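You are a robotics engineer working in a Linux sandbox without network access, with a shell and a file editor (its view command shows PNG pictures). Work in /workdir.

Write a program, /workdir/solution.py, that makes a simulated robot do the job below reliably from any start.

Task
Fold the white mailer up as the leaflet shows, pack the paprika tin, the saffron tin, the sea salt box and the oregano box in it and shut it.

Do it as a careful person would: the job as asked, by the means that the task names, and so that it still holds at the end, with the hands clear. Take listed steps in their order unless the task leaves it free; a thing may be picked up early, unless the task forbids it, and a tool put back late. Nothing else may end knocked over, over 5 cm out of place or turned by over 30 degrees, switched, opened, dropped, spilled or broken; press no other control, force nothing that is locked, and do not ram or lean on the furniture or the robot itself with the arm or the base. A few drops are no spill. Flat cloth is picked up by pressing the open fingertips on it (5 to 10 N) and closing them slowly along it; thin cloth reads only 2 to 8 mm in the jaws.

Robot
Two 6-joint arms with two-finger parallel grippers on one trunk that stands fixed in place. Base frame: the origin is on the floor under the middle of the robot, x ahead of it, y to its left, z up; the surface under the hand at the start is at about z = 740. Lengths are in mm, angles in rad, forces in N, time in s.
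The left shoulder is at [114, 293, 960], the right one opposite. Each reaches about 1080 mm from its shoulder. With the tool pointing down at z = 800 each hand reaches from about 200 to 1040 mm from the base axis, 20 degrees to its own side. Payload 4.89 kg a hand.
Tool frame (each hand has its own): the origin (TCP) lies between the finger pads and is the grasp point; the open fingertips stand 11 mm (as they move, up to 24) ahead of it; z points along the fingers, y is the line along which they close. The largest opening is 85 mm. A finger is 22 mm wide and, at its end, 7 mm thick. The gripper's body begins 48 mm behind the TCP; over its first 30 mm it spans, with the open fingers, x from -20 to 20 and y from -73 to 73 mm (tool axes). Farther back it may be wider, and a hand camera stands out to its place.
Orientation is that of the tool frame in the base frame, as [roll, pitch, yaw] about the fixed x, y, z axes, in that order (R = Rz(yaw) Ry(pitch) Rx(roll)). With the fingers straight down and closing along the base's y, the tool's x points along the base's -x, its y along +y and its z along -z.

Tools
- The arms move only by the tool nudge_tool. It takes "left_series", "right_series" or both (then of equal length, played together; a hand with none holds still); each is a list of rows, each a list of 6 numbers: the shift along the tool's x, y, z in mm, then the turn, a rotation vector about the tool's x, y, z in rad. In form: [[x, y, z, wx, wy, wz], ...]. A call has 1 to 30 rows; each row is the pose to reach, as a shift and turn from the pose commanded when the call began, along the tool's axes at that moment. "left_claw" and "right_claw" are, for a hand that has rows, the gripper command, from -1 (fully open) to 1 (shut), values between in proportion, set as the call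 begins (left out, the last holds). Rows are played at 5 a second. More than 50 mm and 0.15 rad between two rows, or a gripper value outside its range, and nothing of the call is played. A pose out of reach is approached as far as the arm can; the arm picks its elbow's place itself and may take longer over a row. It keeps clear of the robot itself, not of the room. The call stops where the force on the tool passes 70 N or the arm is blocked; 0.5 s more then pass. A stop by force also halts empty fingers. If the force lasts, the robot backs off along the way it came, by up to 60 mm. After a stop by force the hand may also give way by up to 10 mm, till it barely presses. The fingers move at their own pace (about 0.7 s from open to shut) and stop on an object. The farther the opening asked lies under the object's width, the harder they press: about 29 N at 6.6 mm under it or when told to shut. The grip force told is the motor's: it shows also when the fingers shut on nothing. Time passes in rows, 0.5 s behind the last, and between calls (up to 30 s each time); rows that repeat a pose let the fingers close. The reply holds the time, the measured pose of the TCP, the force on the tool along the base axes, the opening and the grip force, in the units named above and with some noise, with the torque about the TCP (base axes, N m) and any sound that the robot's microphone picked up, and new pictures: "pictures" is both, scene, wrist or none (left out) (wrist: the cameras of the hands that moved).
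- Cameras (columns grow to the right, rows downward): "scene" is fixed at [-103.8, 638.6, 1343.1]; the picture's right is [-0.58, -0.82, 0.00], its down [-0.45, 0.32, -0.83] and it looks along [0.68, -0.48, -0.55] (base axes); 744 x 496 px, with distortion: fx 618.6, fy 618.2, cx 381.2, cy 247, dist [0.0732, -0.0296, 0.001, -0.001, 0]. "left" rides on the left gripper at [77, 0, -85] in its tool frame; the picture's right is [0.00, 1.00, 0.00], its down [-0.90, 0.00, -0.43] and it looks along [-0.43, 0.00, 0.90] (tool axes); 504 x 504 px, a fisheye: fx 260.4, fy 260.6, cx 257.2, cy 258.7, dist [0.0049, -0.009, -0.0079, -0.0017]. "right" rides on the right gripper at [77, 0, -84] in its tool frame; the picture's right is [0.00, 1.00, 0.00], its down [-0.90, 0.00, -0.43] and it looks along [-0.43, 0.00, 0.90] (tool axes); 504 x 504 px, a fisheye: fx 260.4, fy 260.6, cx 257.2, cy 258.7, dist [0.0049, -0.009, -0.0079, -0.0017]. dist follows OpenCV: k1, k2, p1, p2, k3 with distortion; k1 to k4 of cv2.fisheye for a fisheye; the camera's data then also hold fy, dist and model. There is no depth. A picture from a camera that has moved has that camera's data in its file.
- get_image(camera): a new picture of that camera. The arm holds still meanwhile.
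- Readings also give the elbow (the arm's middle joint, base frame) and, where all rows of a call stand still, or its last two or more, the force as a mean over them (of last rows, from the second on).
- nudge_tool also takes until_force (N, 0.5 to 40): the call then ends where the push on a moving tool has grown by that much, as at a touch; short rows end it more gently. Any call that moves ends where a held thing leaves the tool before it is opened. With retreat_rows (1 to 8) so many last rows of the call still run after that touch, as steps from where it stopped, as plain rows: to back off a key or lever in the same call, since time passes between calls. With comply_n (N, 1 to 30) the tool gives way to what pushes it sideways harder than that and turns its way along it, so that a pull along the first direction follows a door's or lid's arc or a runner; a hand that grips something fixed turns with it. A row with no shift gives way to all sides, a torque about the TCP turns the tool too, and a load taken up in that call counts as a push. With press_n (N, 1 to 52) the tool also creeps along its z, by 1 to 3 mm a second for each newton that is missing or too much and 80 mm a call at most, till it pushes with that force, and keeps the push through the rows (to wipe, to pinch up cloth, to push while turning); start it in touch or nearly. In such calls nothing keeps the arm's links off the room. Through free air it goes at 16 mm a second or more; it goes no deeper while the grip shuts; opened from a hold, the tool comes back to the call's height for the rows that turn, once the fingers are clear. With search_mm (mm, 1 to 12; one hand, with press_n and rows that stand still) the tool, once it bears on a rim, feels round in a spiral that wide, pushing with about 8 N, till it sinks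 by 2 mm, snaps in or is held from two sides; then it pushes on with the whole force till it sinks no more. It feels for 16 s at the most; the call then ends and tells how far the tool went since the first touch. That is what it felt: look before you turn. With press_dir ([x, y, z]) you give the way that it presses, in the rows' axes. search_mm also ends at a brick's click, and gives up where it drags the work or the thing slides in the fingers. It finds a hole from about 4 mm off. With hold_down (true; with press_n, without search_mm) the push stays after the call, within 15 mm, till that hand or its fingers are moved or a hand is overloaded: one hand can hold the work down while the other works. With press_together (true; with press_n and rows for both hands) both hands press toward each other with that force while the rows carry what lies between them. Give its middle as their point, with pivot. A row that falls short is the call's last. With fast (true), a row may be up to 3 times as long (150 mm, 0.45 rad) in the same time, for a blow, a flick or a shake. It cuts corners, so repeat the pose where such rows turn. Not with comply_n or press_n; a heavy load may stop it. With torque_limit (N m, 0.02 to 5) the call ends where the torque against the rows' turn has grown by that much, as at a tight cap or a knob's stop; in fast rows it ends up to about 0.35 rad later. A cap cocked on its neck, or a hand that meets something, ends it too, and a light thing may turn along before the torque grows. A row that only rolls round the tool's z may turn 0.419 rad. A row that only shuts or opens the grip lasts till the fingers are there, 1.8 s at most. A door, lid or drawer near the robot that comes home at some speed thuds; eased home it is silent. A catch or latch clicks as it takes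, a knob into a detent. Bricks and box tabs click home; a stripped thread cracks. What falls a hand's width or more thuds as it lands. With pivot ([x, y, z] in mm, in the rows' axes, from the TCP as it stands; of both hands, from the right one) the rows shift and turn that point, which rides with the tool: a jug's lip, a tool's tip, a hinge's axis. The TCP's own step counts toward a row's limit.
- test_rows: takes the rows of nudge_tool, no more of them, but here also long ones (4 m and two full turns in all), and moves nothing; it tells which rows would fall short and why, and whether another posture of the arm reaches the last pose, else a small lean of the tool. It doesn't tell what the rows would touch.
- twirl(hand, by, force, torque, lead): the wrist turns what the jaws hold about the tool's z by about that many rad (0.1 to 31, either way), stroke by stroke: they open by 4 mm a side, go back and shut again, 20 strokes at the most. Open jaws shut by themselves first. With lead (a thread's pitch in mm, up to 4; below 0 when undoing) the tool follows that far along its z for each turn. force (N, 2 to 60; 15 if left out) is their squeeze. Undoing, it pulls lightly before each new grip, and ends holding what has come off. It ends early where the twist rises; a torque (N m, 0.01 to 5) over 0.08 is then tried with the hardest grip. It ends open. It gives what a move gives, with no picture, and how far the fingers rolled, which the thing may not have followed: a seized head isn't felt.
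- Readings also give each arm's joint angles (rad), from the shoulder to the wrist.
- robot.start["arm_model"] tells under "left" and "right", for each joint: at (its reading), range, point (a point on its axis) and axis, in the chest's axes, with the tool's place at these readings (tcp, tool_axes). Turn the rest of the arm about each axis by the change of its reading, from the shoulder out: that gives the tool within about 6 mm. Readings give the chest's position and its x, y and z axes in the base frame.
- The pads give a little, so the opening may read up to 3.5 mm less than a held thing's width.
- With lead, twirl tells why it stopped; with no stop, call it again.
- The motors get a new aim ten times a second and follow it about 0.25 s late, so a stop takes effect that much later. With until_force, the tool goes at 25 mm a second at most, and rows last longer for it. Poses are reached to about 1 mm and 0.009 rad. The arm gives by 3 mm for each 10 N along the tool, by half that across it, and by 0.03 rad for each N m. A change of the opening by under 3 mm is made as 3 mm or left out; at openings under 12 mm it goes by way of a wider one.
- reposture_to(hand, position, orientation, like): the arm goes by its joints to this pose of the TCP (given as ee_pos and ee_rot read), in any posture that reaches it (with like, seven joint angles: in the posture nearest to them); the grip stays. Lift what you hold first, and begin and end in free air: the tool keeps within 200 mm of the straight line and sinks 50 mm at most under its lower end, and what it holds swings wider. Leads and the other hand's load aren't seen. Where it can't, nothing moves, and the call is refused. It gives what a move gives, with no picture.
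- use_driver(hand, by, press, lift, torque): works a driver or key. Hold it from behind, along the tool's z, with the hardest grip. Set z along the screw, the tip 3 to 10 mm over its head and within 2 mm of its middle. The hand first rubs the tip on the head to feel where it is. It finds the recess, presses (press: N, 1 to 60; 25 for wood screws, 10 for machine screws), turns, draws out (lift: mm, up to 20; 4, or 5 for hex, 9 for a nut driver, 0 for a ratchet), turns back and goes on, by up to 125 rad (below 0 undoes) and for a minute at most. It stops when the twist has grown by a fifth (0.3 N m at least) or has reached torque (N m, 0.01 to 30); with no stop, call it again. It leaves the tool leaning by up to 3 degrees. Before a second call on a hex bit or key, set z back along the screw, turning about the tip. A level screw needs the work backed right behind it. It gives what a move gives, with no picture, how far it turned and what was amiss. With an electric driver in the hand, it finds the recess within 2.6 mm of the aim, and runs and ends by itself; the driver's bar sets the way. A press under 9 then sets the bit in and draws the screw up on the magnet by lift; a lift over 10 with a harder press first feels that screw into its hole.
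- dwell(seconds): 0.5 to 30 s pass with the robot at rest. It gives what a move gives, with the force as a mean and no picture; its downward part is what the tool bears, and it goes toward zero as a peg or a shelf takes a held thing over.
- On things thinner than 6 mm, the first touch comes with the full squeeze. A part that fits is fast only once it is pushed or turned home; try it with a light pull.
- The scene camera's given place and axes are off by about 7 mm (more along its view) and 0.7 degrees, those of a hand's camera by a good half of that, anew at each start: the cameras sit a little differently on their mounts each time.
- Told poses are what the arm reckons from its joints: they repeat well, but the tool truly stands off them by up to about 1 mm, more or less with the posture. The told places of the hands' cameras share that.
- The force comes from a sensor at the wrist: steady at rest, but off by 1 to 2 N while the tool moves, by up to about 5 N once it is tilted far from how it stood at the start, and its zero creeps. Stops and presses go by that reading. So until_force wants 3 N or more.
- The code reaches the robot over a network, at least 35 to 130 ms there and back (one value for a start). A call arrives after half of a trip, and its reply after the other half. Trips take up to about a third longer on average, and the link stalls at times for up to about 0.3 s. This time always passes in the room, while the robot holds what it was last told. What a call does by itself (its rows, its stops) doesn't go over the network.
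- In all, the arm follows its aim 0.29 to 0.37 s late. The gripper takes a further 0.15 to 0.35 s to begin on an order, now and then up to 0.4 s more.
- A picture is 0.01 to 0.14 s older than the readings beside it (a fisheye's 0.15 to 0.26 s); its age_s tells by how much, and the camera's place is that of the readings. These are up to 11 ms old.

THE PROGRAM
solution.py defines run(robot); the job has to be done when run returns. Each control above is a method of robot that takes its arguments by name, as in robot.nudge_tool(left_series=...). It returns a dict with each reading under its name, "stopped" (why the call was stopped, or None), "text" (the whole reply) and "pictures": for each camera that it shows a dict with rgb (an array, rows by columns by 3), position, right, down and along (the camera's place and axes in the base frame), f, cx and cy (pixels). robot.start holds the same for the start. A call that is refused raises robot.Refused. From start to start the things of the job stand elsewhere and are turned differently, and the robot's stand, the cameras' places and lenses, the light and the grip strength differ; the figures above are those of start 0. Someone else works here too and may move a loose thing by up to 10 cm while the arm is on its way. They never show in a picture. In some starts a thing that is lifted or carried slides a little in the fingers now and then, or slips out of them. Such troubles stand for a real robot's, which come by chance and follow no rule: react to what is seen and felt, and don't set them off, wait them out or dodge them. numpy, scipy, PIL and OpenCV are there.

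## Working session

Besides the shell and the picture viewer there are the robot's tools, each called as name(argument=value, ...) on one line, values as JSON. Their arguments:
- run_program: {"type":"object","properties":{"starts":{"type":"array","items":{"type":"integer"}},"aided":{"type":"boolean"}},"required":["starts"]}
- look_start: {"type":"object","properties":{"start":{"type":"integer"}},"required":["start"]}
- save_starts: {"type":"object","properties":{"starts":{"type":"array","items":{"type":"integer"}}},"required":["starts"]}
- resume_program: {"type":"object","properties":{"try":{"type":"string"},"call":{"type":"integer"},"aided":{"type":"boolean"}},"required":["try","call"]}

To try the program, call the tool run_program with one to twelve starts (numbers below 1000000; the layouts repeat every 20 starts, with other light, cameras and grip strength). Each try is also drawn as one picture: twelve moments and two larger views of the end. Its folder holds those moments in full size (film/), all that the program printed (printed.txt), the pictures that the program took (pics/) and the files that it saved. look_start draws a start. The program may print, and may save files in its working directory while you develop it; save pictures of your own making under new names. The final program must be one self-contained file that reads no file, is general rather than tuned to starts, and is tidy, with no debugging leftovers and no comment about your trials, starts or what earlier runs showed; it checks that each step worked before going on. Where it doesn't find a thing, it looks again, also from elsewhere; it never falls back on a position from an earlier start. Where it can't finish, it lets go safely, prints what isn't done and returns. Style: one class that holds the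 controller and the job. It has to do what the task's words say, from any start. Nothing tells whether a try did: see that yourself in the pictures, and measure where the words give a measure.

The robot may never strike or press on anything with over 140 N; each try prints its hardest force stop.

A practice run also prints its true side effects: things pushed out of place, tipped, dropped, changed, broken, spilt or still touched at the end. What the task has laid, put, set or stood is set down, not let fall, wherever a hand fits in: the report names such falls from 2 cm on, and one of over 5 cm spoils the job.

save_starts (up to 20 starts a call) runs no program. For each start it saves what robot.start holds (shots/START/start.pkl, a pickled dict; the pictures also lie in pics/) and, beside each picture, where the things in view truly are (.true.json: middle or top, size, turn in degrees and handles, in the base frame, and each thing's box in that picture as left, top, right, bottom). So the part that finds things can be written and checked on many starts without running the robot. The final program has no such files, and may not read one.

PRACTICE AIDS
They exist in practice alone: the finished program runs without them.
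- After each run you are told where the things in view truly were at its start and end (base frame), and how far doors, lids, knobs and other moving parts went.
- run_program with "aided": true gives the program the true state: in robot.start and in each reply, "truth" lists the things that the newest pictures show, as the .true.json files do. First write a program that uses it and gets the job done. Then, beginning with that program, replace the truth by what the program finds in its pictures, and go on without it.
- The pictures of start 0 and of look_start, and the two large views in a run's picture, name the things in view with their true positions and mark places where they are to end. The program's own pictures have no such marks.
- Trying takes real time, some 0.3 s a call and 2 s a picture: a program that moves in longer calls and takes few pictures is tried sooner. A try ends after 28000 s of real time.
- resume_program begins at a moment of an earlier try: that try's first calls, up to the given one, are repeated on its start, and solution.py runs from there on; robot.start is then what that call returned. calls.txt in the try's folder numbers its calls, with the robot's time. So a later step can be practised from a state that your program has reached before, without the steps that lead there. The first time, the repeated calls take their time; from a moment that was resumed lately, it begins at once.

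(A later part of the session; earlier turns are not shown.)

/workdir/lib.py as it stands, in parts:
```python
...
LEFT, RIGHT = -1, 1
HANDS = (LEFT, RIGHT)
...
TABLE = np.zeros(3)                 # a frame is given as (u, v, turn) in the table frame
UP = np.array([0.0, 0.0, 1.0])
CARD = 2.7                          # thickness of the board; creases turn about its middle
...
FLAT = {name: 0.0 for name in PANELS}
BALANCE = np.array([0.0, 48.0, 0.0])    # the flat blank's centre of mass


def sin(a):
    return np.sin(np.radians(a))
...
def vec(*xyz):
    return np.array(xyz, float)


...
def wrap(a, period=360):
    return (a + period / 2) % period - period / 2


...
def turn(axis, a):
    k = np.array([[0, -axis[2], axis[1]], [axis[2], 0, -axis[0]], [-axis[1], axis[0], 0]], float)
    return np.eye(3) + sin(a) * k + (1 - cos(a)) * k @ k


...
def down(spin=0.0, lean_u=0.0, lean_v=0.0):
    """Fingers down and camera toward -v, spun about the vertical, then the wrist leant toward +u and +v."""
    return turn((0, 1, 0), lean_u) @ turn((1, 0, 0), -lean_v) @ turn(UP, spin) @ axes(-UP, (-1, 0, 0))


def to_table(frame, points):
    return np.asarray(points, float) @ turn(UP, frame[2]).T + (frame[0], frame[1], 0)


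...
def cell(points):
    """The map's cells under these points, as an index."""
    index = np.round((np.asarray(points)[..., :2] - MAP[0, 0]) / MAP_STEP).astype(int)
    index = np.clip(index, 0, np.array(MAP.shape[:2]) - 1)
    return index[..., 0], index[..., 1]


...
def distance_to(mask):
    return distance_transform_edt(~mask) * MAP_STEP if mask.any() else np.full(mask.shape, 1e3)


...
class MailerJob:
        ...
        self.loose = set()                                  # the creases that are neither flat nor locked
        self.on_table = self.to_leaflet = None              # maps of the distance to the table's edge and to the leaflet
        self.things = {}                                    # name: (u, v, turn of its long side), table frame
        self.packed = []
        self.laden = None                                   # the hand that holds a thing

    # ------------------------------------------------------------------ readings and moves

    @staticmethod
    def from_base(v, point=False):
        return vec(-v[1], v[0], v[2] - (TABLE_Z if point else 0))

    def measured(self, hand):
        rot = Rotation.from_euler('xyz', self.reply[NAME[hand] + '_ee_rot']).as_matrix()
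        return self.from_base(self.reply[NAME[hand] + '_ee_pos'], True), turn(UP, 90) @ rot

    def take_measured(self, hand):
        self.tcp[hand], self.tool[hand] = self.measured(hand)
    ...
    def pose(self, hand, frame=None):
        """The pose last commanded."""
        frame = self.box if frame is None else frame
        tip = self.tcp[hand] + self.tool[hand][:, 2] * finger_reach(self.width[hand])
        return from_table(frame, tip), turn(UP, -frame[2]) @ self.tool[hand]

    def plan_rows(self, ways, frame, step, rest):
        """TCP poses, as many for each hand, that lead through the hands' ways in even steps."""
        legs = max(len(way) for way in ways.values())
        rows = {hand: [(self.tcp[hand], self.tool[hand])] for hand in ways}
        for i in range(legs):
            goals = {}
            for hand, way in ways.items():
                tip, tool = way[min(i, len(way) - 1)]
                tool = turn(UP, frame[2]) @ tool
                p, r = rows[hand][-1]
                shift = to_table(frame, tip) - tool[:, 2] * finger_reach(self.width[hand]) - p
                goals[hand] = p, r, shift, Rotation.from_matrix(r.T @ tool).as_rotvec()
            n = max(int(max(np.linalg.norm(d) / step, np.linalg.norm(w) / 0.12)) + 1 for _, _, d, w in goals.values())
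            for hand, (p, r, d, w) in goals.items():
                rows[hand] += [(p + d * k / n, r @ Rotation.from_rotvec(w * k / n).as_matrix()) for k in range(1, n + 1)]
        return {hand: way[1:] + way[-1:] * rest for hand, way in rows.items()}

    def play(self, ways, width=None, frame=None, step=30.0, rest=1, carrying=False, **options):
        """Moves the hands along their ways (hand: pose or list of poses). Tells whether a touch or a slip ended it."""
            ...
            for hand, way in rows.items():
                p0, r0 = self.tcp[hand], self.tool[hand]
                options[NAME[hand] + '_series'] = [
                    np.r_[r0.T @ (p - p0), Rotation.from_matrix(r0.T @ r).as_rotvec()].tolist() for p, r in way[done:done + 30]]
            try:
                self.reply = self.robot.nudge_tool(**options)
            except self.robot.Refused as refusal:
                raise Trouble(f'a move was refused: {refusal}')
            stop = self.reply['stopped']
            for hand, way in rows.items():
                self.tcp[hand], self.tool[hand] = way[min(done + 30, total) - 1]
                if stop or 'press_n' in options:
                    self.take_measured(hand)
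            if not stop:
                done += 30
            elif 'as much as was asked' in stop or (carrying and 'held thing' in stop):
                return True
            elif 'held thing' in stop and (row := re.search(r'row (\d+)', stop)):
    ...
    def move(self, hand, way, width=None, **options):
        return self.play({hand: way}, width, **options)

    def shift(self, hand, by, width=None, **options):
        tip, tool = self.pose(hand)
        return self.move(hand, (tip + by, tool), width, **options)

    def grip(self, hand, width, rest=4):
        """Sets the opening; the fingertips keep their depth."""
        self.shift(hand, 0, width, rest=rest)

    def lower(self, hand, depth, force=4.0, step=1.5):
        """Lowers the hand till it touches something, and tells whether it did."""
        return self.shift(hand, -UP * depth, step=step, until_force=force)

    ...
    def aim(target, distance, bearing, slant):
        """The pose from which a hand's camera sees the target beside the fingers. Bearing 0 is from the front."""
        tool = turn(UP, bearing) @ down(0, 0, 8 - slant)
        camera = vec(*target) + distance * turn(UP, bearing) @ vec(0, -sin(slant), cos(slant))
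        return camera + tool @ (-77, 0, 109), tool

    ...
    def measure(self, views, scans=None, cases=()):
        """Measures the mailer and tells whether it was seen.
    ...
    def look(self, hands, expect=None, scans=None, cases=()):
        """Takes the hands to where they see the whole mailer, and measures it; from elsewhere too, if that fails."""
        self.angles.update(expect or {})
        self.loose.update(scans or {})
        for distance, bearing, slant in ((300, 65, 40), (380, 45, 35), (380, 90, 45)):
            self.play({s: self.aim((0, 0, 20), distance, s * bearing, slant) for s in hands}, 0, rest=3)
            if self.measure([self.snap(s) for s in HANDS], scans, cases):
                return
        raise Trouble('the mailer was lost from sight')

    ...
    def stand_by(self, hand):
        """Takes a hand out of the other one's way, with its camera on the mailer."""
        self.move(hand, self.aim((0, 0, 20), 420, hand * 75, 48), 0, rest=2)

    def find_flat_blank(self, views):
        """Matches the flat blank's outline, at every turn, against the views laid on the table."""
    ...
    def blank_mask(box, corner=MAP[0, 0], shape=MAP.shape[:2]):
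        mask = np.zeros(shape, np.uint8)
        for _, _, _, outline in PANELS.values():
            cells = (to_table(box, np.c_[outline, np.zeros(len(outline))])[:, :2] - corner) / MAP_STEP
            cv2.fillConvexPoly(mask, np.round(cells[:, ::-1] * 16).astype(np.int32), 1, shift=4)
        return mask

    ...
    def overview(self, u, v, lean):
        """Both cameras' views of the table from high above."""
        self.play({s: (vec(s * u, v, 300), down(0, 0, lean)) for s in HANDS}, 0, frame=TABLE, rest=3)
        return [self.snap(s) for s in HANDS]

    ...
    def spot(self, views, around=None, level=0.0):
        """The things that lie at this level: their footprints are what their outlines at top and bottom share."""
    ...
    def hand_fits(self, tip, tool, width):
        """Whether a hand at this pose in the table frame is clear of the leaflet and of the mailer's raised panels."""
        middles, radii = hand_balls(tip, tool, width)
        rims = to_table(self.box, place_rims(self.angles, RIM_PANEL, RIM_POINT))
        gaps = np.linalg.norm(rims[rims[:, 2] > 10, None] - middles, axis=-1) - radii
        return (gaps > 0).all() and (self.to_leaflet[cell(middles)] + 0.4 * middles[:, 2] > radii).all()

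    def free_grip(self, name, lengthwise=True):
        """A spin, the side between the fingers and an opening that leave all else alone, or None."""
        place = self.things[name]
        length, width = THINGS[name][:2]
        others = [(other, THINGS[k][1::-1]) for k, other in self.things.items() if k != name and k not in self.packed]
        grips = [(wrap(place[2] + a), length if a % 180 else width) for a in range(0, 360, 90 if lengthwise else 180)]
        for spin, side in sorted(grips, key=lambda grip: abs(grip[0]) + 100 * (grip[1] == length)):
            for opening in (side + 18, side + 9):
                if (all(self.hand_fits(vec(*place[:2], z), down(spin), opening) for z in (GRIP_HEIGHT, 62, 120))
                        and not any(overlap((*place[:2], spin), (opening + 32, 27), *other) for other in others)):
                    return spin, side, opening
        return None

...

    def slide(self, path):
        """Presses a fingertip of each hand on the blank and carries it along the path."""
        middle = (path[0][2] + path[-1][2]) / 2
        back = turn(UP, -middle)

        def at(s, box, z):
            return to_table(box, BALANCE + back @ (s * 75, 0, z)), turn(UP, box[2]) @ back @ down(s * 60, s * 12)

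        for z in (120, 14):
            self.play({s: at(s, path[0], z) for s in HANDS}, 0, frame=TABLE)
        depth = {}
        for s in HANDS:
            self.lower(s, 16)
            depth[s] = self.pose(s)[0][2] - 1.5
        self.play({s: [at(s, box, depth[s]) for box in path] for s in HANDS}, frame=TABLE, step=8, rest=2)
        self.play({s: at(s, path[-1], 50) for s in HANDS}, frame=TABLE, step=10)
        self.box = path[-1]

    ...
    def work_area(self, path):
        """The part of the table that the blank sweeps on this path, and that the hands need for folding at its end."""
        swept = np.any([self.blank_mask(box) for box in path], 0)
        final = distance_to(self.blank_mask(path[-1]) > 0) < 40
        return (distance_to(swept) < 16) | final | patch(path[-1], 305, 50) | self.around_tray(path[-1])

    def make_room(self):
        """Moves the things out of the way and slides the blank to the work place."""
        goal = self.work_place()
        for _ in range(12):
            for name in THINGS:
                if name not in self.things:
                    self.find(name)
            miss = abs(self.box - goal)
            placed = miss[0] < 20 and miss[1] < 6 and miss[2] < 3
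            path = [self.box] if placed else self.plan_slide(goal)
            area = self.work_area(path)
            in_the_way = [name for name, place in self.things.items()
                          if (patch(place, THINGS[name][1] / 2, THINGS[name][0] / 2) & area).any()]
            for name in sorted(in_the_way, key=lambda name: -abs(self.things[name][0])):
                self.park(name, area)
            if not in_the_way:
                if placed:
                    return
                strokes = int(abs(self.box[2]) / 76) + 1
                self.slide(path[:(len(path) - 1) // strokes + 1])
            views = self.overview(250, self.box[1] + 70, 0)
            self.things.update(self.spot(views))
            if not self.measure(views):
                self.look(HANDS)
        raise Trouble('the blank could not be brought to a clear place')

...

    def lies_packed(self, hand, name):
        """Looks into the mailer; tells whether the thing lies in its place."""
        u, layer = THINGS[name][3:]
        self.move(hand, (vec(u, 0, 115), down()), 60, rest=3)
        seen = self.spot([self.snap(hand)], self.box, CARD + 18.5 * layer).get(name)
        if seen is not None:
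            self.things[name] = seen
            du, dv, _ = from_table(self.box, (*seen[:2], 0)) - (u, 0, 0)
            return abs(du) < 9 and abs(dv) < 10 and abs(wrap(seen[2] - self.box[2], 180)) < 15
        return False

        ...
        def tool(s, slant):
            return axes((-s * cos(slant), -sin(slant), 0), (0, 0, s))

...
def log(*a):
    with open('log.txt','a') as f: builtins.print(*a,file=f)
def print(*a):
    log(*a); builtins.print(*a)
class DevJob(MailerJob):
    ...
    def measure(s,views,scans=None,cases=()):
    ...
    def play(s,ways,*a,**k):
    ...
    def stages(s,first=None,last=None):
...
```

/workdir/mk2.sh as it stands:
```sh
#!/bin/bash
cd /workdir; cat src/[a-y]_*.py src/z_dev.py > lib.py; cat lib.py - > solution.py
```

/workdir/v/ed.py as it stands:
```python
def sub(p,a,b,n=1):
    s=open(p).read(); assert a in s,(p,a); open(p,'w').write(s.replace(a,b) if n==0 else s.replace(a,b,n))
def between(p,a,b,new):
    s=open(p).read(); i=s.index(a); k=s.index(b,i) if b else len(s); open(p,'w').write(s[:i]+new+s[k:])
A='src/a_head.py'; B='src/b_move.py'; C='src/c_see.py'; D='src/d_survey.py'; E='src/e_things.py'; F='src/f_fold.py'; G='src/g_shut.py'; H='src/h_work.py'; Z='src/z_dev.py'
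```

```bash
cd /workdir && python3 - <<'EOF'
exec(open('v/ed.py').read())
sub(A,"BALANCE = np.array([0.0, 48.0, 0.0])    # the flat blank's centre of mass\n",
"""BALANCE = np.array([0.0, 48.0, 0.0])    # the flat blank's centre of mass
# pairs of opposite inside corners of the blank's outline: two fingertips that stand there cage it
NOOKS = np.array([[(-s * 146.6, -67.1, 0), (s * u, v, 0)] for s in HANDS for u, v in ((146.6, 67.1), (91, 211))])
""")
sub(A,'''def to_table(frame, points):''','''def way_round(start, end):
    """The rotation vector (rad, tool axes) from one tool attitude to another that does not pass the wrist's stop."""
    rotvec = Rotation.from_matrix(start.T @ end).as_rotvec()
    a, b = (Rotation.from_matrix(tool @ down().T).as_quat() for tool in (start, end))
    angle = np.linalg.norm(rotvec)
    return rotvec * (1 - 2 * np.pi / angle) if angle > 1.5 and a @ b * a[3] * b[3] < 0 else rotvec


def to_table(frame, points):''')
sub(B,"Rotation.from_matrix(r.T @ tool).as_rotvec()\n            n =","way_round(r, tool)\n            n =")
sub(B,"""            stop = self.reply['stopped']
""","""            stop = self.reply['stopped'] or ('out of reach' in self.reply['text'] and 'a pose was out of reach')
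""")
sub(C,"""            self.play({s: self.aim((0, 0, 20), distance, s * bearing, slant) for s in hands}, 0, rest=3)
""","""            self.play({s: self.aim((*self.box[:2], 20), distance, s * bearing, slant) for s in hands}, 0, TABLE, rest=3)
""")
sub(C,"self.move(hand, self.aim((0, 0, 20), 420, hand * 75, 48), 0, rest=2)","self.move(hand, self.aim((*self.box[:2], 20), 420, hand * 75, 48), 0, frame=TABLE, rest=2)")
sub(E,"""        for spin, side in sorted(grips, key=lambda grip: abs(grip[0]) + 100 * (grip[1] == length)):
""","""        grips = [(spin, side) for spin, side in grips if abs(spin) < 115]
        for spin, side in sorted(grips, key=lambda grip: abs(grip[0]) + 100 * (grip[1] == length)):
""")
between(E,"    def slide(self, path):","    @staticmethod\n    def around_tray",'''    def cage(self, path):
        """For each hand, the poses that keep its fingertips in an inside corner of the blank along this path."""
        middle = path[len(path) // 2]

        def ways(nooks):
            nooks = sorted(nooks, key=lambda nook: to_table(middle, nook)[0])
            return {s: [(to_table(box, nook), down(s * 20 + wrap(middle[2] - s * 20, 90) + box[2] - middle[2])) for box in path]
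                    for s, nook in zip(HANDS, nooks)}

        def merit(way):
            poses = way[LEFT] + way[RIGHT]
            apart = min(right[0][0] - left[0][0] for left, right in zip(way[LEFT], way[RIGHT]))
            return (all(self.hand_fits(*pose, 8) for pose in poses) * 100
                    + min(20, *(self.on_table[cell(tip)] for tip, _ in poses)) + apart / 20)
        return max(map(ways, NOOKS), key=merit)

    def slide(self, path):
        """Cages the blank between two fingertips that skim the table, and leads it along the path."""
        ways = self.cage(path)
        for z in (120, 30, 8):
            self.play({s: (ways[s][0][0] + UP * z, ways[s][0][1]) for s in HANDS}, 8, TABLE, rest=2)
        level = {}
        for s in HANDS:
            level[s] = self.pose(s)[0][2] + 0.7 if self.lower(s, 12, force=3, step=0.7) else 1.0
            self.shift(s, UP * (level[s] - self.pose(s)[0][2]))
        if max(level.values()) < CARD - 0.3:
            self.play({s: [(tip + UP * level[s], tool) for tip, tool in ways[s]] for s in HANDS}, frame=TABLE, step=8, rest=2)
            self.box = path[-1]
        self.play({s: (self.pose(s)[0] + UP * 50, self.pose(s)[1]) for s in HANDS}, step=10)

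''')
sub(E,"""        final = distance_to(self.blank_mask(path[-1]) > 0) < 40
        return (distance_to(swept) < 16) | final |""","""        fingers = np.zeros_like(swept)
        for box in path[1:]:
            fingers[cell(to_table(box, NOOKS))] = True
        final = distance_to(self.blank_mask(path[-1]) > 0) < 40
        return (distance_to(swept) < 16) | (distance_to(fingers) < 34) | final |""")
sub(E,"""            views = self.overview(250, self.box[1] + 70, 0)
            self.things.update(self.spot(views))
            if not self.measure(views):
                self.look(HANDS)
""","""            self.review()
""")
sub(E,"""    def make_room(self):""",'''    def review(self):
        """Looks from above at the flat blank and the things around it."""
        views = self.overview(250, self.box[1] + 70, 0)
        self.things.update(self.spot(views))
        if not self.measure(views):
            box = self.find_flat_blank(views)
            self.box = self.box if box is None else box
            self.look(HANDS)

    def make_room(self):''')
sub(Z,"""    def lies_packed(s""","""    def slide(s,path):
        super().slide(path); log(s.robot.n,'slide',np.round(path[0]),np.round(path[-1]),'moved' if s.box is path[-1] else 'ABORTED')
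    def lies_packed(s""")
EOF
./mk2.sh <<'EOF'
def run(robot):
    j=DevJob(robot); j.trace=('slide',); j.stages(last='room')
    try: j.move(RIGHT,[(vec(300,500,250),down(a)) for a in (0,-90,-170,-230)],0,frame=TABLE,rest=3)
    except Trouble as t: print(t); print(j.reply['text'][:400])
    print(j.measured(RIGHT)[0], j.reply['right_joint angles'])
    j.move(RIGHT,(vec(300,500,250),down(0)),0,frame=TABLE,rest=5); print(j.measured(RIGHT)[0]-j.tcp[RIGHT], Rotation.from_matrix(j.measured(RIGHT)[1].T@j.tool[RIGHT]).as_rotvec())
EOF
```

```text
(no output)
```

run_program(starts=[1,3], aided=true)

```text
start 1: the program ran to its end; ended at 141 s after 72 calls; force stops 0; side effects: none; picture: runs/059_start1/film.png
truly, at the start (base frame, mm): white mailer middle [505.0, 11.0, 741.0], turned -162.0 degrees; paprika tin middle [454.0, 182.0, 749.0], turned 133.0 degrees; white mailer inside top [507.0, 7.0, 743.0], turned -162.0 degrees; saffron tin middle [396.0, -352.0, 748.0], turned 56.0 degrees; sea salt box middle [549.0, -394.0, 749.0], turned 104.0 degrees; oregano box middle [587.0, 233.0, 749.0], turned -4.0 degrees; white mailer left front ear middle [583.0, 118.0, 741.0], turned to -0.0 degrees (shut 90.0, open 0.0); white mailer left inner wall middle [670.0, 66.0, 741.0], turned to -0.0 degrees (shut 90.0, open 0.0); white mailer left wall top middle [643.0, 57.0, 741.0], turned to -0.0 degrees (shut 90.0, open 0.0); white mailer left outer wall middle [615.0, 47.0, 741.0], turned to -0.0 degrees (shut 90.0, open 0.0); white mailer tuck flap middle [577.0, -204.0, 741.0], turned to -0.0 degrees (shut 90.0, open 0.0); white mailer front wall middle [481.0, 85.0, 741.0], turned to 0.0 degrees (shut 90.0, open 0.0); white mailer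 left back ear middle [631.0, -28.0, 741.0], turned to 0.0 degrees (shut 90.0, open 0.0); white mailer lid middle [554.0, -136.0, 741.0], turned to -0.0 degrees (shut 90.0, open 0.0); white mailer left lid wing middle [645.0, -106.0, 741.0], turned to 0.0 degrees (shut 90.0, open 0.0); mailer leaflet middle [898.0, -110.0, 873.0], turned -87.0 degrees
truly, at the end (base frame, mm): white mailer middle [519.0, 12.0, 742.0], turned -92.0 degrees; paprika tin middle [397.0, 241.0, 749.0], turned 180.0 degrees; white mailer inside top [523.0, 12.0, 743.0], turned -92.0 degrees; saffron tin middle [396.0, -352.0, 748.0], turned 56.0 degrees; sea salt box middle [549.0, -394.0, 749.0], turned 104.0 degrees; oregano box middle [624.0, 267.0, 749.0], turned 0.0 degrees; white mailer right inner wall middle [512.0, -162.0, 742.0], turned to -0.0 degrees (shut 90.0, open 0.0); white mailer right wall top middle [513.0, -133.0, 742.0], turned to -0.0 degrees (shut 90.0, open 0.0); white mailer left inner wall middle [526.0, 186.0, 742.0], turned to -0.0 degrees (shut 90.0, open 0.0); white mailer right outer wall middle [514.0, -103.0, 742.0], turned to 0.0 degrees (shut 90.0, open 0.0); white mailer left wall top middle [525.0, 157.0, 742.0], turned to -0.0 degrees (shut 90.0, open 0.0); white mailer right front ear middle [438.0, -92.0, 742.0], turned to 0.0 degrees (shut 90.0, open 0.0); white mailer left back ear middle [600.0, 116.0, 742.0], turned to 0.0 degrees (shut 90.0, open 0.0); white mailer right back ear middle [591.0, -98.0, 742.0], turned to 0.0 degrees (shut 90.0, open 0.0); white mailer left outer wall middle [524.0, 127.0, 742.0], turned to 0.0 degrees (shut 90.0, open 0.0); white mailer left lid wing middle [678.0, 102.0, 742.0], turned to 0.0 degrees (shut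 90.0, open 0.0)
truly, parts that move: white mailer left front ear turns from 90 (shut) to 0 (open) degrees: -0 at the start, -0.1 to -0 on the way, -0 at the end; white mailer left inner wall turns from 90 (shut) to 0 (open) degrees: -0 at the start, -0 to -0 on the way, -0 at the end; white mailer left wall top turns from 90 (shut) to 0 (open) degrees: -0 at the start, -0 to -0 on the way, -0 at the end; white mailer left outer wall turns from 90 (shut) to 0 (open) degrees: -0 at the start, -0 to -0 on the way, 0 at the end; white mailer tuck flap turns from 90 (shut) to 0 (open) degrees: -0 at the start, -0 to 0.1 on the way, 0 at the end; white mailer front wall turns from 90 (shut) to 0 (open) degrees: 0 at the start, 0 to 0 on the way, 0 at the end; white mailer left back ear turns from 90 (shut) to 0 (open) degrees: 0 at the start, 0 to 0 on the way, 0 at the end; white mailer lid turns from 90 (shut) to 0 (open) degrees: -0 at the start, -0 to -0 on the way, 0 at the end
=survey:18    44 om/slide/slide l -146.5,-68.2,120.4 F 0.1,-0.2,-0.1 w8 r 91.8,210.3,119.6 F -0.1,0.2,-0.2 w8
   45 om/slide/slide l -147.2,-67.8,29.6 F 0.2,-0.2,-0.4 w8 r 91.1,210.4,29.2 F -0.1,0.0,-0.3 w8
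   46 om/slide/slide l -147.1,-67.7,8.3 F 0.0,-0.1,0.1 w8 r 91.1,210.1,7.6 F -0.1,0.2,-0.2 w8
   47 de/lower/shift l -147.2,-67.9,-0.4 F 0.3,-0.3,0.7 w8
   48 de/slide/shift l -147.2,-67.8,0.7 F -0.1,-0.2,0.2 w8
   49 de/lower/shift r 91.4,209.9,0.1 F -0.0,-0.1,0.8 w8
   50 de/slide/shift r 91.5,209.9,1.3 F 0.2,0.2,-0.2 w8
   52 om/slide/slide l 7.0,-145.7,2.4 F -2.3,-1.3,6.5 w8 r -181.9,168.2,0.8 F 0.1,0.3,0.1 w8
   53 om/slide/slide l -146.4,-67.4,50.5 F -0.1,-0.3,-0.1 w8 r 91.2,211.1,50.9 F 0.1,-0.4,-0.4 w8
   57 om/slide/slide l -145.8,-67.5,119.7 F -0.0,-0.4,-0.1 w8 r 146.4,67.0,119.7 F -0.2,0.3,-0.2 w8
   58 om/slide/slide l -146.1,-66.7,30.0 F -0.1,0.4,-0.4 w8 r 147.2,66.7,29.5 F 0.0,0.4,-0.3 w8
   59 om/slide/slide l -146.2,-67.4,8.2 F -0.5,-0.1,-0.1 w8 r 147.2,66.9,7.5 F -0.1,-0.2,0.1 w8
   60 de/lower/shift l -146.4,-67.5,-0.3 F -0.4,-0.1,0.9 w8
   61 de/slide/shift l -146.3,-67.6,0.7 F -0.5,-0.2,0.3 w8
   62 de/lower/shift r 147.0,66.7,0.4 F 0.1,-0.2,0.7 w8
   63 de/slide/shift r 147.1,66.5,1.3 F -0.1,-0.0,-0.1 w8
   64 om/slide/slide l -117.1,-83.0,1.9 F -1.3,0.7,3.2 w8 r 157.8,86.2,0.9 F -0.1,-0.4,-0.1 w8
   65 om/slide/slide l -146.4,-67.3,50.4 F -0.4,-0.4,-0.4 w8 r 146.8,67.2,50.8 F -0.3,-0.2,-0.6 w8
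=room:68 the arm was stopped: a pose was out of reach
time_s: 133.0
left_ee_pos: [589.4, 249.7, 1064.2]
left_ee_rot: [3.14, 0.0, 3.138]
left_force: [-0.4, 0.2, 0.0]
left_wrist_torque: [-0.04, -0.07, 0.01]
left_width: 0.0
left_grip_force: 34.9
left_joint angles: [0.068, 0.131, 0.0, 1.634, 1.763, 1.573, 0.066]
left_elbow: [114.9, 409.0, 1381.0]
right_ee_pos: [500.1, -300.1, 1013.9]
right_ee_rot: [3.141, -0.002, 0.049]
right_force: [-0.2, 0.0, -0.2]
rig
[300.1 500.1 273.9] [-0.031, -0.082, 0.0, 1.984, 1.904, 1.571, 3.06]
[ 0.5        -0.3         0.08321924] [ 3.59264973e-03  6.45357991e-06 -3.59264973e-03]

start 3: the program ran to its end; ended at 304 s after 146 calls; force stops 0; side effects: none; picture: runs/059_start3/film.png
truly, at the start (base frame, mm): white mailer middle [526.0, -101.0, 741.0], turned 52.0 degrees; paprika tin middle [316.0, 283.0, 749.0], turned 40.0 degrees; white mailer inside top [522.0, -98.0, 743.0], turned 52.0 degrees; saffron tin middle [347.0, -370.0, 748.0], turned -82.0 degrees; sea salt box middle [472.0, -383.0, 749.0], turned 75.0 degrees; oregano box middle [538.0, 238.0, 749.0], turned -67.0 degrees; white mailer left front ear middle [521.0, -233.0, 741.0], turned to -0.0 degrees (shut 90.0, open 0.0); white mailer left wall top middle [437.0, -216.0, 741.0], turned to -0.0 degrees (shut 90.0, open 0.0); white mailer left inner wall middle [419.0, -239.0, 741.0], turned to -0.0 degrees (shut 90.0, open 0.0); white mailer left outer wall middle [455.0, -192.0, 741.0], turned to -0.0 degrees (shut 90.0, open 0.0); white mailer front wall middle [587.0, -148.0, 741.0], turned to 0.0 degrees (shut 90.0, open 0.0); white mailer right inner wall middle [632.0, 37.0, 741.0], turned to -0.0 degrees (shut 90.0, open 0.0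); white mailer right wall top middle [614.0, 14.0, 741.0], turned to -0.0 degrees (shut 90.0, open 0.0); white mailer right back ear middle [530.0, 31.0, 741.0], turned to 0.0 degrees (shut 90.0, open 0.0); white mailer left back ear middle [399.0, -139.0, 741.0], turned to 0.0 degrees (shut 90.0, open 0.0); white mailer right lid wing middle [461.0, 70.0, 741.0], turned to 0.0 degrees (shut 90.0, open 0.0)
truly, at the end (base frame, mm): white mailer middle [455.0, 0.0, 742.0], turned -88.0 degrees; paprika tin middle [316.0, 283.0, 749.0], turned 40.0 degrees; white mailer inside top [459.0, 0.0, 743.0], turned -88.0 degrees; saffron tin middle [347.0, -370.0, 748.0], turned -82.0 degrees; sea salt box middle [472.0, -383.0, 749.0], turned 75.0 degrees; oregano box middle [567.0, 264.0, 749.0], turned 0.0 degrees; white mailer right inner wall middle [462.0, -174.0, 742.0], turned to -0.0 degrees (shut 90.0, open 0.0); white mailer right wall top middle [460.0, -145.0, 742.0], turned to 0.0 degrees (shut 90.0, open 0.0); white mailer right outer wall middle [459.0, -115.0, 742.0], turned to 0.0 degrees (shut 90.0, open 0.0); white mailer right back ear middle [535.0, -104.0, 742.0], turned to 0.1 degrees (shut 90.0, open 0.0); white mailer left inner wall middle [448.0, 174.0, 742.0], turned to 0.1 degrees (shut 90.0, open 0.0); white mailer left wall top middle [449.0, 145.0, 742.0], turned to -0.1 degrees (shut 90.0, open 0.0); white mailer left back ear middle [527.0, 110.0, 742.0], turned to 0.0 degrees (shut 90.0, open 0.0); white mailer right front ear middle [382.0, -110.0, 742.0], turned to -0.0 degrees (shut 90.0, open 0.0); white mailer left outer wall middle [450.0, 115.0, 742.0], turned to 0.0 degrees (shut 90.0, open 0.0); white mailer right lid wing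 middle [613.0, -90.0, 742.0], turned to 0.0 degrees (shut 90.0, open 0.0)
truly, parts that move: white mailer left front ear turns from 90 (shut) to 0 (open) degrees: -0 at the start, -0 to -0 on the way, 0 at the end; white mailer left wall top turns from 90 (shut) to 0 (open) degrees: -0 at the start, -0.1 to -0 on the way, -0.1 at the end; white mailer left inner wall turns from 90 (shut) to 0 (open) degrees: -0 at the start, -0 to 0.2 on the way, 0.1 at the end; white mailer left outer wall turns from 90 (shut) to 0 (open) degrees: -0 at the start, -0 to -0 on the way, 0 at the end; white mailer front wall turns from 90 (shut) to 0 (open) degrees: 0 at the start, 0 to 0.1 on the way, 0 at the end; white mailer right inner wall turns from 90 (shut) to 0 (open) degrees: -0 at the start, -0 to -0 on the way, -0 at the end; white mailer right wall top turns from 90 (shut) to 0 (open) degrees: -0 at the start, -0 to -0 on the way, 0 at the end; white mailer right back ear turns from 90 (shut) to 0 (open) degrees: 0 at the start, 0 to 0.1 on the way, 0.1 at the end
 -0.4,0.0,-0.4 w8
   110 de/lower/shift l -146.9,67.1,0.4 F -0.2,-0.3,0.6 w8
   111 de/slide/shift l -146.8,67.1,1.3 F -0.7,-0.2,0.2 w8
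   112 de/lower/shift r 146.8,-66.7,-0.2 F 0.3,-0.0,-0.2 w8
   113 de/slide/shift r 146.8,-67.0,0.8 F -0.2,-0.5,0.0 w8
   114 om/slide/slide l -143.6,85.5,1.6 F -0.6,-0.3,0.3 w8 r 140.4,-68.5,0.8 F 1.4,-0.2,2.4 w8
   115 om/slide/slide l -146.5,67.3,51.5 F -0.6,0.4,0.0 w8 r 146.4,-67.2,50.5 F 0.1,0.0,-0.6 w8
   119 om/slide/slide l -146.8,67.1,120.4 F -0.3,0.2,0.3 w8 r 147.0,-67.1,119.8 F -0.5,-0.6,-0.4 w8
   120 om/slide/slide l -146.7,67.4,29.9 F -0.3,0.5,0.2 w8 r 146.7,-67.4,30.0 F -0.2,0.3,-0.4 w8
   121 om/slide/slide l -146.6,67.3,8.6 F -0.1,0.2,0.2 w8 r 146.8,-67.3,7.9 F 0.2,-0.4,-0.7 w8
   122 de/lower/shift l -146.2,67.7,0.5 F -0.6,-0.1,0.8 w8
   123 de/slide/shift l -146.4,67.8,1.4 F -0.5,0.2,0.6 w8
   124 de/lower/shift r 146.8,-67.1,-0.3 F -0.0,-0.8,-0.3 w8
   125 de/slide/shift r 146.6,-67.1,0.8 F 0.6,-0.7,0.1 w8
   126 om/slide/slide l -143.5,81.0,1.2 F -0.8,-0.0,0.4 w8 r 143.4,-66.9,1.0 F 0.5,-0.8,0.6 w8
   127 om/slide/slide l -146.7,66.9,51.8 F -0.4,0.0,0.2 w8 r 146.7,-67.4,50.4 F 0.3,-0.2,-0.8 w8
   131 om/slide/slide l -146.8,67.3,120.1 F -0.1,0.2,0.2 w8 r 146.3,-67.2,119.4 F -0.1,-0.1,-0.2 w8
   132 om/slide/slide l -146.6,67.1,30.3 F -0.1,0.4,0.3 w8 r 146.8,-67.5,29.7 F -0.0,0.3,-0.7 w8
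   133 om/slide/slide l -146.4,67.7,8.2 F -0.4,0.5,0.4 w8 r 146.4,-67.5,8.2 F -0.2,0.4,-0.5 w8
   134 de/lower/shift l -147.1,67.2,0.4 F -0.2,0.1,0.6 w8
   135 de/slide/shift l -147.2,67.4,1.4 F -0.0,-0.1,0.1 w8
   136 de/lower/shift r 146.8,-67.4,-0.3 F -0.1,-0.3,-0.5 w8
   137 de/slide/shift r 146.6,-67.3,0.7 F -0.0,-0.3,0.1 w8
   138 om/slide/slide l -143.7,80.4,1.0 F -0.3,-0.1,0.2 w8 r 143.1,-67.0,0.6 F 0.2,-0.7,1.1 w8
   139 om/slide/slide l -146.4,67.3,51.3 F -0.4,0.2,0.2 w8 r 146.6,-67.3,50.0 F -0.4,-0.2,-0.9 w8
=room:142 the arm was stopped: a pose was out of reach
time_s: 296.6
left_ee_pos: [529.9, 249.9, 1064.1]
left_ee_rot: [-3.142, -0.002, -3.14]
left_force: [-0.5, 0.4, 0.4]
left_wrist_torque: [-0.03, -0.05, 0.01]
left_width: 0.0
left_grip_force: 21.2
left_joint angles: [0.075, -0.005, 0.0, 1.778, 1.772, 1.571, 0.077]
left_elbow: [56.9, 413.2, 1385.1]
right_ee_pos: [500.4, -302.0, 1014.1]
right_ee_rot: [-3.135, 0.002, 0.042]
right_force: [0.6, -0.3, 0.0]
[302.  500.4 274.1] [-0.04, -0.084, 0.0, 1.984, 1.899, 1.564, 3.06]
[ 0.2        -0.6        -0.11678076] [ 1.59265325e-03  1.26827273e-06 -1.59265325e-03]
```

```bash
cd /workdir && grep -v "om/slide\|de/lower\|de/slide" runs/059_start1/log.txt | cut -c1-150 | head -14; grep -v "om/slide\|de/lower\|de/slide" runs/059_start3/log.txt | cut -c1-150 | head -30; grep "om/slide" runs/059_start3/log.txt | awk 'NR%5==4' | cut -c1-150
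```

```text
== survey call 18 t=16 real=30
25 make_room/park pick oregano box True [-233.  587.   -3.] 39.1
36 make_room/park pick paprika tin True [-182.  454.  -45.] 40.1
43 make_room/review q=1.00 box=-11,506,-72
53 slide [-11. 506. -72.] [  0. 520.  -0.] moved
56 make_room/review q=0.99 box=-20,521,-7
65 slide [-20. 521.  -7.] [  0. 520.  -0.] moved
68 make_room/review q=0.99 box=-12,519,-2
== room call 68 t=125 real=174
the arm was stopped: a pose was out of reach
time_s: 133.0
left_ee_pos: [589.4, 249.7, 1064.2]
left_ee_rot: [3.14, 0.0, 3.138]
left_force: [-0.4, 0.2, 0.0]
== survey call 18 t=17 real=35
25 make_room/park pick oregano box True [-237.  538.  -67.] 39.2
32 make_room/review q=1.00 box=101,525,142
42 slide [101. 525. 142.] [ 81. 482.  71.] moved
45 make_room/review q=1.00 box=70,471,99
55 slide [ 70. 471.  99.] [ 49. 455.  52.] moved
58 make_room/review q=0.99 box=55,453,54
67 slide [ 55. 453.  54.] [  0. 460.   0.] moved
70 make_room/review q=0.99 box=22,439,19
79 slide [ 22. 439.  19.] [  0. 460.   0.] moved
82 make_room/review q=1.00 box=8,444,9
91 slide [  8. 444.   9.] [  0. 460.   0.] moved
94 make_room/review q=1.00 box=4,450,5
103 slide [  4. 450.   5.] [  0. 460.   0.] moved
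106 make_room/review q=0.99 box=2,452,4
115 slide [  2. 452.   4.] [  0. 460.   0.] moved
118 make_room/review q=1.00 box=1,453,3
127 slide [  1. 453.   3.] [  0. 460.   0.] moved
130 make_room/review q=0.99 box=1,454,3
139 slide [  1. 454.   3.] [  0. 460.   0.] moved
142 make_room/review q=1.00 box=0,454,2
== room call 142 t=288 real=388
the arm was stopped: a pose was out of reach
time_s: 296.6
left_ee_pos: [529.9, 249.9, 1064.1]
left_ee_rot: [-3.142, -0.002, -3.14]
left_force: [-0.5, 0.4, 0.4]
left_wrist_torque: [-0.03, -0.05, 0.01]
left_width: 0.0
left_grip_force: 21.2
   41 om/slide/slide l 218.7,27.8,1.4 F 0.0,0.3,-0.2 w8 r -122.3,162.9,2.4 F -2.8,-2.6,7.7 w8
   54 om/slide/slide l 79.6,233.2,1.4 F -0.2,0.1,0.2 w8 r 37.9,-131.1,0.3 F 0.1,-0.3,-0.1 w8
   66 om/slide/slide l -58.3,206.8,1.6 F -0.7,0.1,0.4 w8 r 6.4,-109.3,2.5 F 2.2,-1.3,6.4 w8
   78 om/slide/slide l -132.1,137.5,1.6 F -0.4,-0.5,0.3 w8 r 103.0,-83.2,2.3 F 2.5,-0.5,5.4 w8
   90 om/slide/slide l -139.1,106.1,0.3 F -0.6,-0.5,0.4 w8 r 129.4,-72.1,1.6 F 1.5,-0.3,2.6 w8
   102 om/slide/slide l -143.6,90.4,1.7 F -0.5,-0.4,0.4 w8 r 137.0,-68.7,1.8 F 1.5,0.3,3.4 w8
   114 om/slide/slide l -143.6,85.5,1.6 F -0.6,-0.3,0.3 w8 r 140.4,-68.5,0.8 F 1.4,-0.2,2.4 w8
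   126 om/slide/slide l -143.5,81.0,1.2 F -0.8,-0.0,0.4 w8 r 143.4,-66.9,1.0 F 0.5,-0.8,0.6 w8
   138 om/slide/slide l -143.7,80.4,1.0 F -0.3,-0.1,0.2 w8 r 143.1,-67.0,0.6 F 0.2,-0.7,1.1 w8
```

```bash
cd /workdir && python3 - <<'EOF'
exec(open('v/ed.py').read())
between(A,"# pairs of opposite inside corners","\n\ndef sin","""# pairs of opposite inside corners of the blank's outline: two fingertips that stand there cage it
NOOKS = np.array([[(-s * 132.6, -53.1, 0), (s * u, v, 0)] for s in HANDS for u, v in ((132.6, 53.1), (77, 197.7))])
""")
between(E,"    def cage(self, path):","    @staticmethod\n    def around_tray",'''    @staticmethod
    def in_nook(corner, spin):
        """The pose of jaws, open by 80, with one finger's pad and side in an inside corner and the other over the board."""
        inward = -np.sign(corner)
        along = abs(turn(UP, spin)[:, 0]).round() * inward
        return corner + along * 37 - (inward - along) * 14, turn(np.cross(along, UP), 3.5) @ down(spin)

    def cage(self, path):
        """For each hand, the poses that keep a finger in an inside corner of the blank along this path."""
        middle = path[len(path) // 2]

        def ways(corners):
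            corners = sorted(corners, key=lambda corner: to_table(middle, corner)[0])
            poses = {s: self.in_nook(corner, 90 * round((s * 20 - middle[2]) / 90)) for s, corner in zip(HANDS, corners)}
            return {s: [(to_table(box, tip), turn(UP, box[2]) @ tool) for box in path] for s, (tip, tool) in poses.items()}

        def merit(corners):
            way, places = ways(corners), np.array([to_table(box, corners) for box in path])
            apart = min(right[0][0] - left[0][0] for left, right in zip(way[LEFT], way[RIGHT]))
            fits = all(self.hand_fits(*pose, 80) for pose in way[LEFT] + way[RIGHT])
            return fits * 100 + min(35, self.on_table[cell(places)].min()) + apart / 20
        return ways(max(NOOKS, key=merit))

    def slide(self, path):
        """Cages the blank between two fingers that skim the table, and leads it along the path."""
        ways, skimming, level = self.cage(path), 3.4, {}
        for z in (120, 30, 10):
            self.play({s: (ways[s][0][0] + UP * z, ways[s][0][1]) for s in HANDS}, 80, TABLE, rest=2)
        for s in HANDS:
            level[s] = self.pose(s)[0][2] + 0.5 if self.lower(s, 11, force=3, step=0.7) else skimming + 0.4
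            self.shift(s, UP * (level[s] - self.pose(s)[0][2]))
        if max(level.values()) < skimming + 0.6 * CARD:     # else a finger stands on the blank
            self.play({s: [(tip + UP * level[s], tool) for tip, tool in ways[s]] for s in HANDS}, frame=TABLE, step=8, rest=2)
            self.box = path[-1]
        self.play({s: (self.pose(s)[0] + UP * 50, self.pose(s)[1]) for s in HANDS}, step=10)

''')
sub(E,"(distance_to(fingers) < 34)","(distance_to(fingers) < 46)")
EOF
./mk2.sh <<'EOF'
def run(robot):
    j=DevJob(robot); j.trace=('slide',)
    global print
    print=log
    j.stages(last='room')
EOF
```

```text
(no output)
```

run_program(starts=[3], aided=true)

```text
start 3: the program ran to its end; ended at 137 s after 69 calls; force stops 0; side effects: none; picture: runs/060_start3/film.png
truly, at the start (base frame, mm): white mailer middle [526.0, -101.0, 741.0], turned 52.0 degrees; paprika tin middle [316.0, 283.0, 749.0], turned 40.0 degrees; white mailer inside top [522.0, -98.0, 743.0], turned 52.0 degrees; saffron tin middle [347.0, -370.0, 748.0], turned -82.0 degrees; sea salt box middle [472.0, -383.0, 749.0], turned 75.0 degrees; oregano box middle [538.0, 238.0, 749.0], turned -67.0 degrees; white mailer left front ear middle [521.0, -233.0, 741.0], turned to -0.0 degrees (shut 90.0, open 0.0); white mailer left wall top middle [437.0, -216.0, 741.0], turned to -0.0 degrees (shut 90.0, open 0.0); white mailer left inner wall middle [419.0, -239.0, 741.0], turned to -0.0 degrees (shut 90.0, open 0.0); white mailer left outer wall middle [455.0, -192.0, 741.0], turned to -0.0 degrees (shut 90.0, open 0.0); white mailer front wall middle [587.0, -148.0, 741.0], turned to 0.0 degrees (shut 90.0, open 0.0); white mailer right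 inner wall middle [632.0, 37.0, 741.0], turned to -0.0 degrees (shut 90.0, open 0.0); white mailer right wall top middle [614.0, 14.0, 741.0], turned to -0.0 degrees (shut 90.0, open 0.0); white mailer right back ear middle [530.0, 31.0, 741.0], turned to 0.0 degrees (shut 90.0, open 0.0); white mailer left back ear middle [399.0, -139.0, 741.0], turned to 0.0 degrees (shut 90.0, open 0.0); white mailer right lid wing middle [461.0, 70.0, 741.0], turned to 0.0 degrees (shut 90.0, open 0.0)
truly, at the end (base frame, mm): white mailer middle [457.0, 0.0, 742.0], turned -88.0 degrees; paprika tin middle [316.0, 283.0, 749.0], turned 40.0 degrees; white mailer inside top [461.0, 0.0, 743.0], turned -88.0 degrees; saffron tin middle [347.0, -370.0, 748.0], turned -82.0 degrees; sea salt box middle [472.0, -383.0, 749.0], turned 75.0 degrees; oregano box middle [567.0, 264.0, 749.0], turned 0.0 degrees; white mailer right inner wall middle [465.0, -174.0, 742.0], turned to -0.0 degrees (shut 90.0, open 0.0); white mailer left inner wall middle [450.0, 174.0, 742.0], turned to 0.1 degrees (shut 90.0, open 0.0); white mailer right wall top middle [463.0, -145.0, 742.0], turned to -0.0 degrees (shut 90.0, open 0.0); white mailer left wall top middle [451.0, 145.0, 742.0], turned to -0.1 degrees (shut 90.0, open 0.0); white mailer left back ear middle [529.0, 110.0, 742.0], turned to 0.5 degrees (shut 90.0, open 0.0); white mailer right back ear middle [538.0, -104.0, 742.0], turned to 0.0 degrees (shut 90.0, open 0.0); white mailer right outer wall middle [462.0, -115.0, 742.0], turned to 0.0 degrees (shut 90.0, open 0.0); white mailer left outer wall middle [452.0, 115.0, 742.0], turned to 0.0 degrees (shut 90.0, open 0.0); white mailer left lid wing middle [608.0, 102.0,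 742.0], turned to 0.0 degrees (shut 90.0, open 0.0); white mailer right lid wing middle [616.0, -90.0, 742.0], turned to 0.0 degrees (shut 90.0, open 0.0)
truly, parts that move: white mailer left front ear turns from 90 (shut) to 0 (open) degrees: -0 at the start, -0 to -0 on the way, 0 at the end; white mailer left wall top turns from 90 (shut) to 0 (open) degrees: -0 at the start, -0.1 to -0 on the way, -0.1 at the end; white mailer left inner wall turns from 90 (shut) to 0 (open) degrees: -0 at the start, -0 to 0.1 on the way, 0.1 at the end; white mailer left outer wall turns from 90 (shut) to 0 (open) degrees: -0 at the start, -0 to -0 on the way, 0 at the end; white mailer front wall turns from 90 (shut) to 0 (open) degrees: 0 at the start, 0 to 0.1 on the way, -0 at the end; white mailer right inner wall turns from 90 (shut) to 0 (open) degrees: -0 at the start, -0 to -0 on the way, -0 at the end; white mailer right wall top turns from 90 (shut) to 0 (open) degrees: -0 at the start, -0 to -0 on the way, -0 at the end; white mailer right back ear turns from 90 (shut) to 0 (open) degrees: 0 at the start, 0 to 0 on the way, 0 at the end
=survey:18 =room:69
```

```bash
cd /workdir && cut -c1-150 runs/060_start3/log.txt | grep -v "de/slide/shift" | head -50
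```

```text
== survey call 18 t=17 real=36
25 make_room/park pick oregano box True [-237.  538.  -67.] 39.2
32 make_room/review q=1.00 box=101,525,142
   33 om/slide/slide l 91.0,160.1,119.9 F -0.2,-0.2,-0.1 w80 r -147.1,-16.2,120.6 F 0.0,-0.1,-0.4 w80
   34 om/slide/slide l 91.5,160.6,30.3 F 0.1,-0.2,-0.1 w80 r -146.7,-15.8,30.5 F 0.2,-0.2,0.5 w80
   35 om/slide/slide l 91.6,160.5,10.5 F -0.0,-0.1,-0.2 w80 r -146.8,-16.0,10.6 F 0.3,-0.0,0.1 w80
   36 de/lower/shift l 90.7,160.1,2.7 F -0.1,-0.1,1.0 w80
   38 de/lower/shift r -146.5,-15.9,2.2 F -0.4,-0.0,-0.4 w80
   41 om/slide/slide l 170.6,11.6,3.3 F 0.2,0.6,0.1 w80 r -74.3,180.0,4.8 F -1.3,-2.2,6.3 w81
   42 om/slide/slide l 91.4,160.5,52.8 F 0.1,0.1,-0.5 w80 r -146.8,-16.4,52.5 F 0.1,0.0,-0.2 w80
42 slide [101. 525. 142.] [ 81. 482.  71.] moved
45 make_room/review q=1.00 box=75,476,95
   46 om/slide/slide l -90.9,160.8,120.1 F 0.1,0.1,-0.3 w81 r 146.2,-16.5,119.6 F 0.3,0.6,0.1 w80
   47 om/slide/slide l -90.3,160.8,29.9 F 0.3,0.2,-0.1 w81 r 146.0,-16.5,29.9 F 0.0,0.3,-0.1 w80
   48 om/slide/slide l -90.7,160.8,10.0 F 0.3,-0.0,-0.1 w81 r 146.2,-16.6,9.3 F -0.1,-0.6,-0.1 w80
   49 de/lower/shift l -90.8,160.7,3.1 F 0.1,-0.1,1.2 w81
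   51 de/lower/shift r 146.3,-16.3,2.5 F -0.4,0.1,0.6 w80
   53 om/slide/slide l 40.8,203.3,3.5 F -0.2,0.3,0.3 w81 r 71.2,-92.0,2.7 F -0.4,0.2,0.3 w80
   54 om/slide/slide l -90.9,160.0,53.1 F -0.1,0.4,-0.2 w81 r 146.6,-16.6,52.3 F 0.1,-0.2,-0.4 w80
54 slide [ 75. 476.  95.] [ 49. 457.  47.] moved
57 make_room/review q=0.99 box=56,453,50
   58 om/slide/slide l -95.9,67.1,119.9 F 0.0,-0.2,0.2 w80 r 96.1,-67.1,119.8 F 0.2,0.4,0.1 w81
   59 om/slide/slide l -96.0,67.0,29.8 F -0.1,0.2,-0.0 w80 r 95.9,-67.8,30.1 F -0.3,-0.5,-0.3 w81
   60 om/slide/slide l -95.5,67.1,9.6 F 0.1,0.1,0.1 w80 r 96.0,-67.8,9.8 F 0.1,0.1,-0.2 w81
   61 de/lower/shift l -95.6,67.1,3.3 F -0.2,0.1,1.1 w81
   63 de/lower/shift r 95.9,-67.6,2.3 F 0.3,-0.2,0.8 w81
   65 om/slide/slide l -40.5,163.8,3.6 F -0.6,0.9,-0.1 w81 r -20.3,-69.2,2.9 F -0.3,-0.4,0.1 w81
   66 om/slide/slide l -95.6,66.9,53.1 F -0.7,-0.3,-0.4 w80 r 95.8,-67.5,52.4 F -0.3,-0.9,-0.2 w81
66 slide [ 56. 453.  50.] [  0. 460.   0.] moved
69 make_room/review q=0.99 box=0,457,2
== room call 69 t=136 real=224
```

```bash
cd /workdir && python3 - <<'EOF'
exec(open('v/ed.py').read())
between(E,"    def slide(self, path):","    @staticmethod\n    def around_tray",'''    def slide(self, path):
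        """Cages the blank between two fingers that skim the table, and leads it along the path."""
        ways, skimming, level = self.cage(path), 2.9, {}
        for z in (120, 30, 10):
            self.play({s: (ways[s][0][0] + UP * z, ways[s][0][1]) for s in HANDS}, 80, TABLE, rest=2)
        for s in HANDS:
            level[s] = self.pose(s)[0][2] - 0.5 if self.lower(s, 11, force=3, step=0.7) else skimming + 0.7
            self.shift(s, UP * (level[s] - self.pose(s)[0][2]))
        if max(level.values()) < skimming + 1:              # else a finger stands on the blank
            ways = {s: [(tip + UP * level[s], tool) for tip, tool in ways[s]] for s in HANDS}
            self.play(ways, frame=TABLE, step=5, until_force=10)
            self.box = path[-1]
        self.play({s: (self.pose(s)[0] + UP * 50, self.pose(s)[1]) for s in HANDS}, step=10)

''')
EOF
./mk2.sh <<'EOF'
def run(robot):
    DevJob(robot).stages()
EOF
```

```text
(no output)
```

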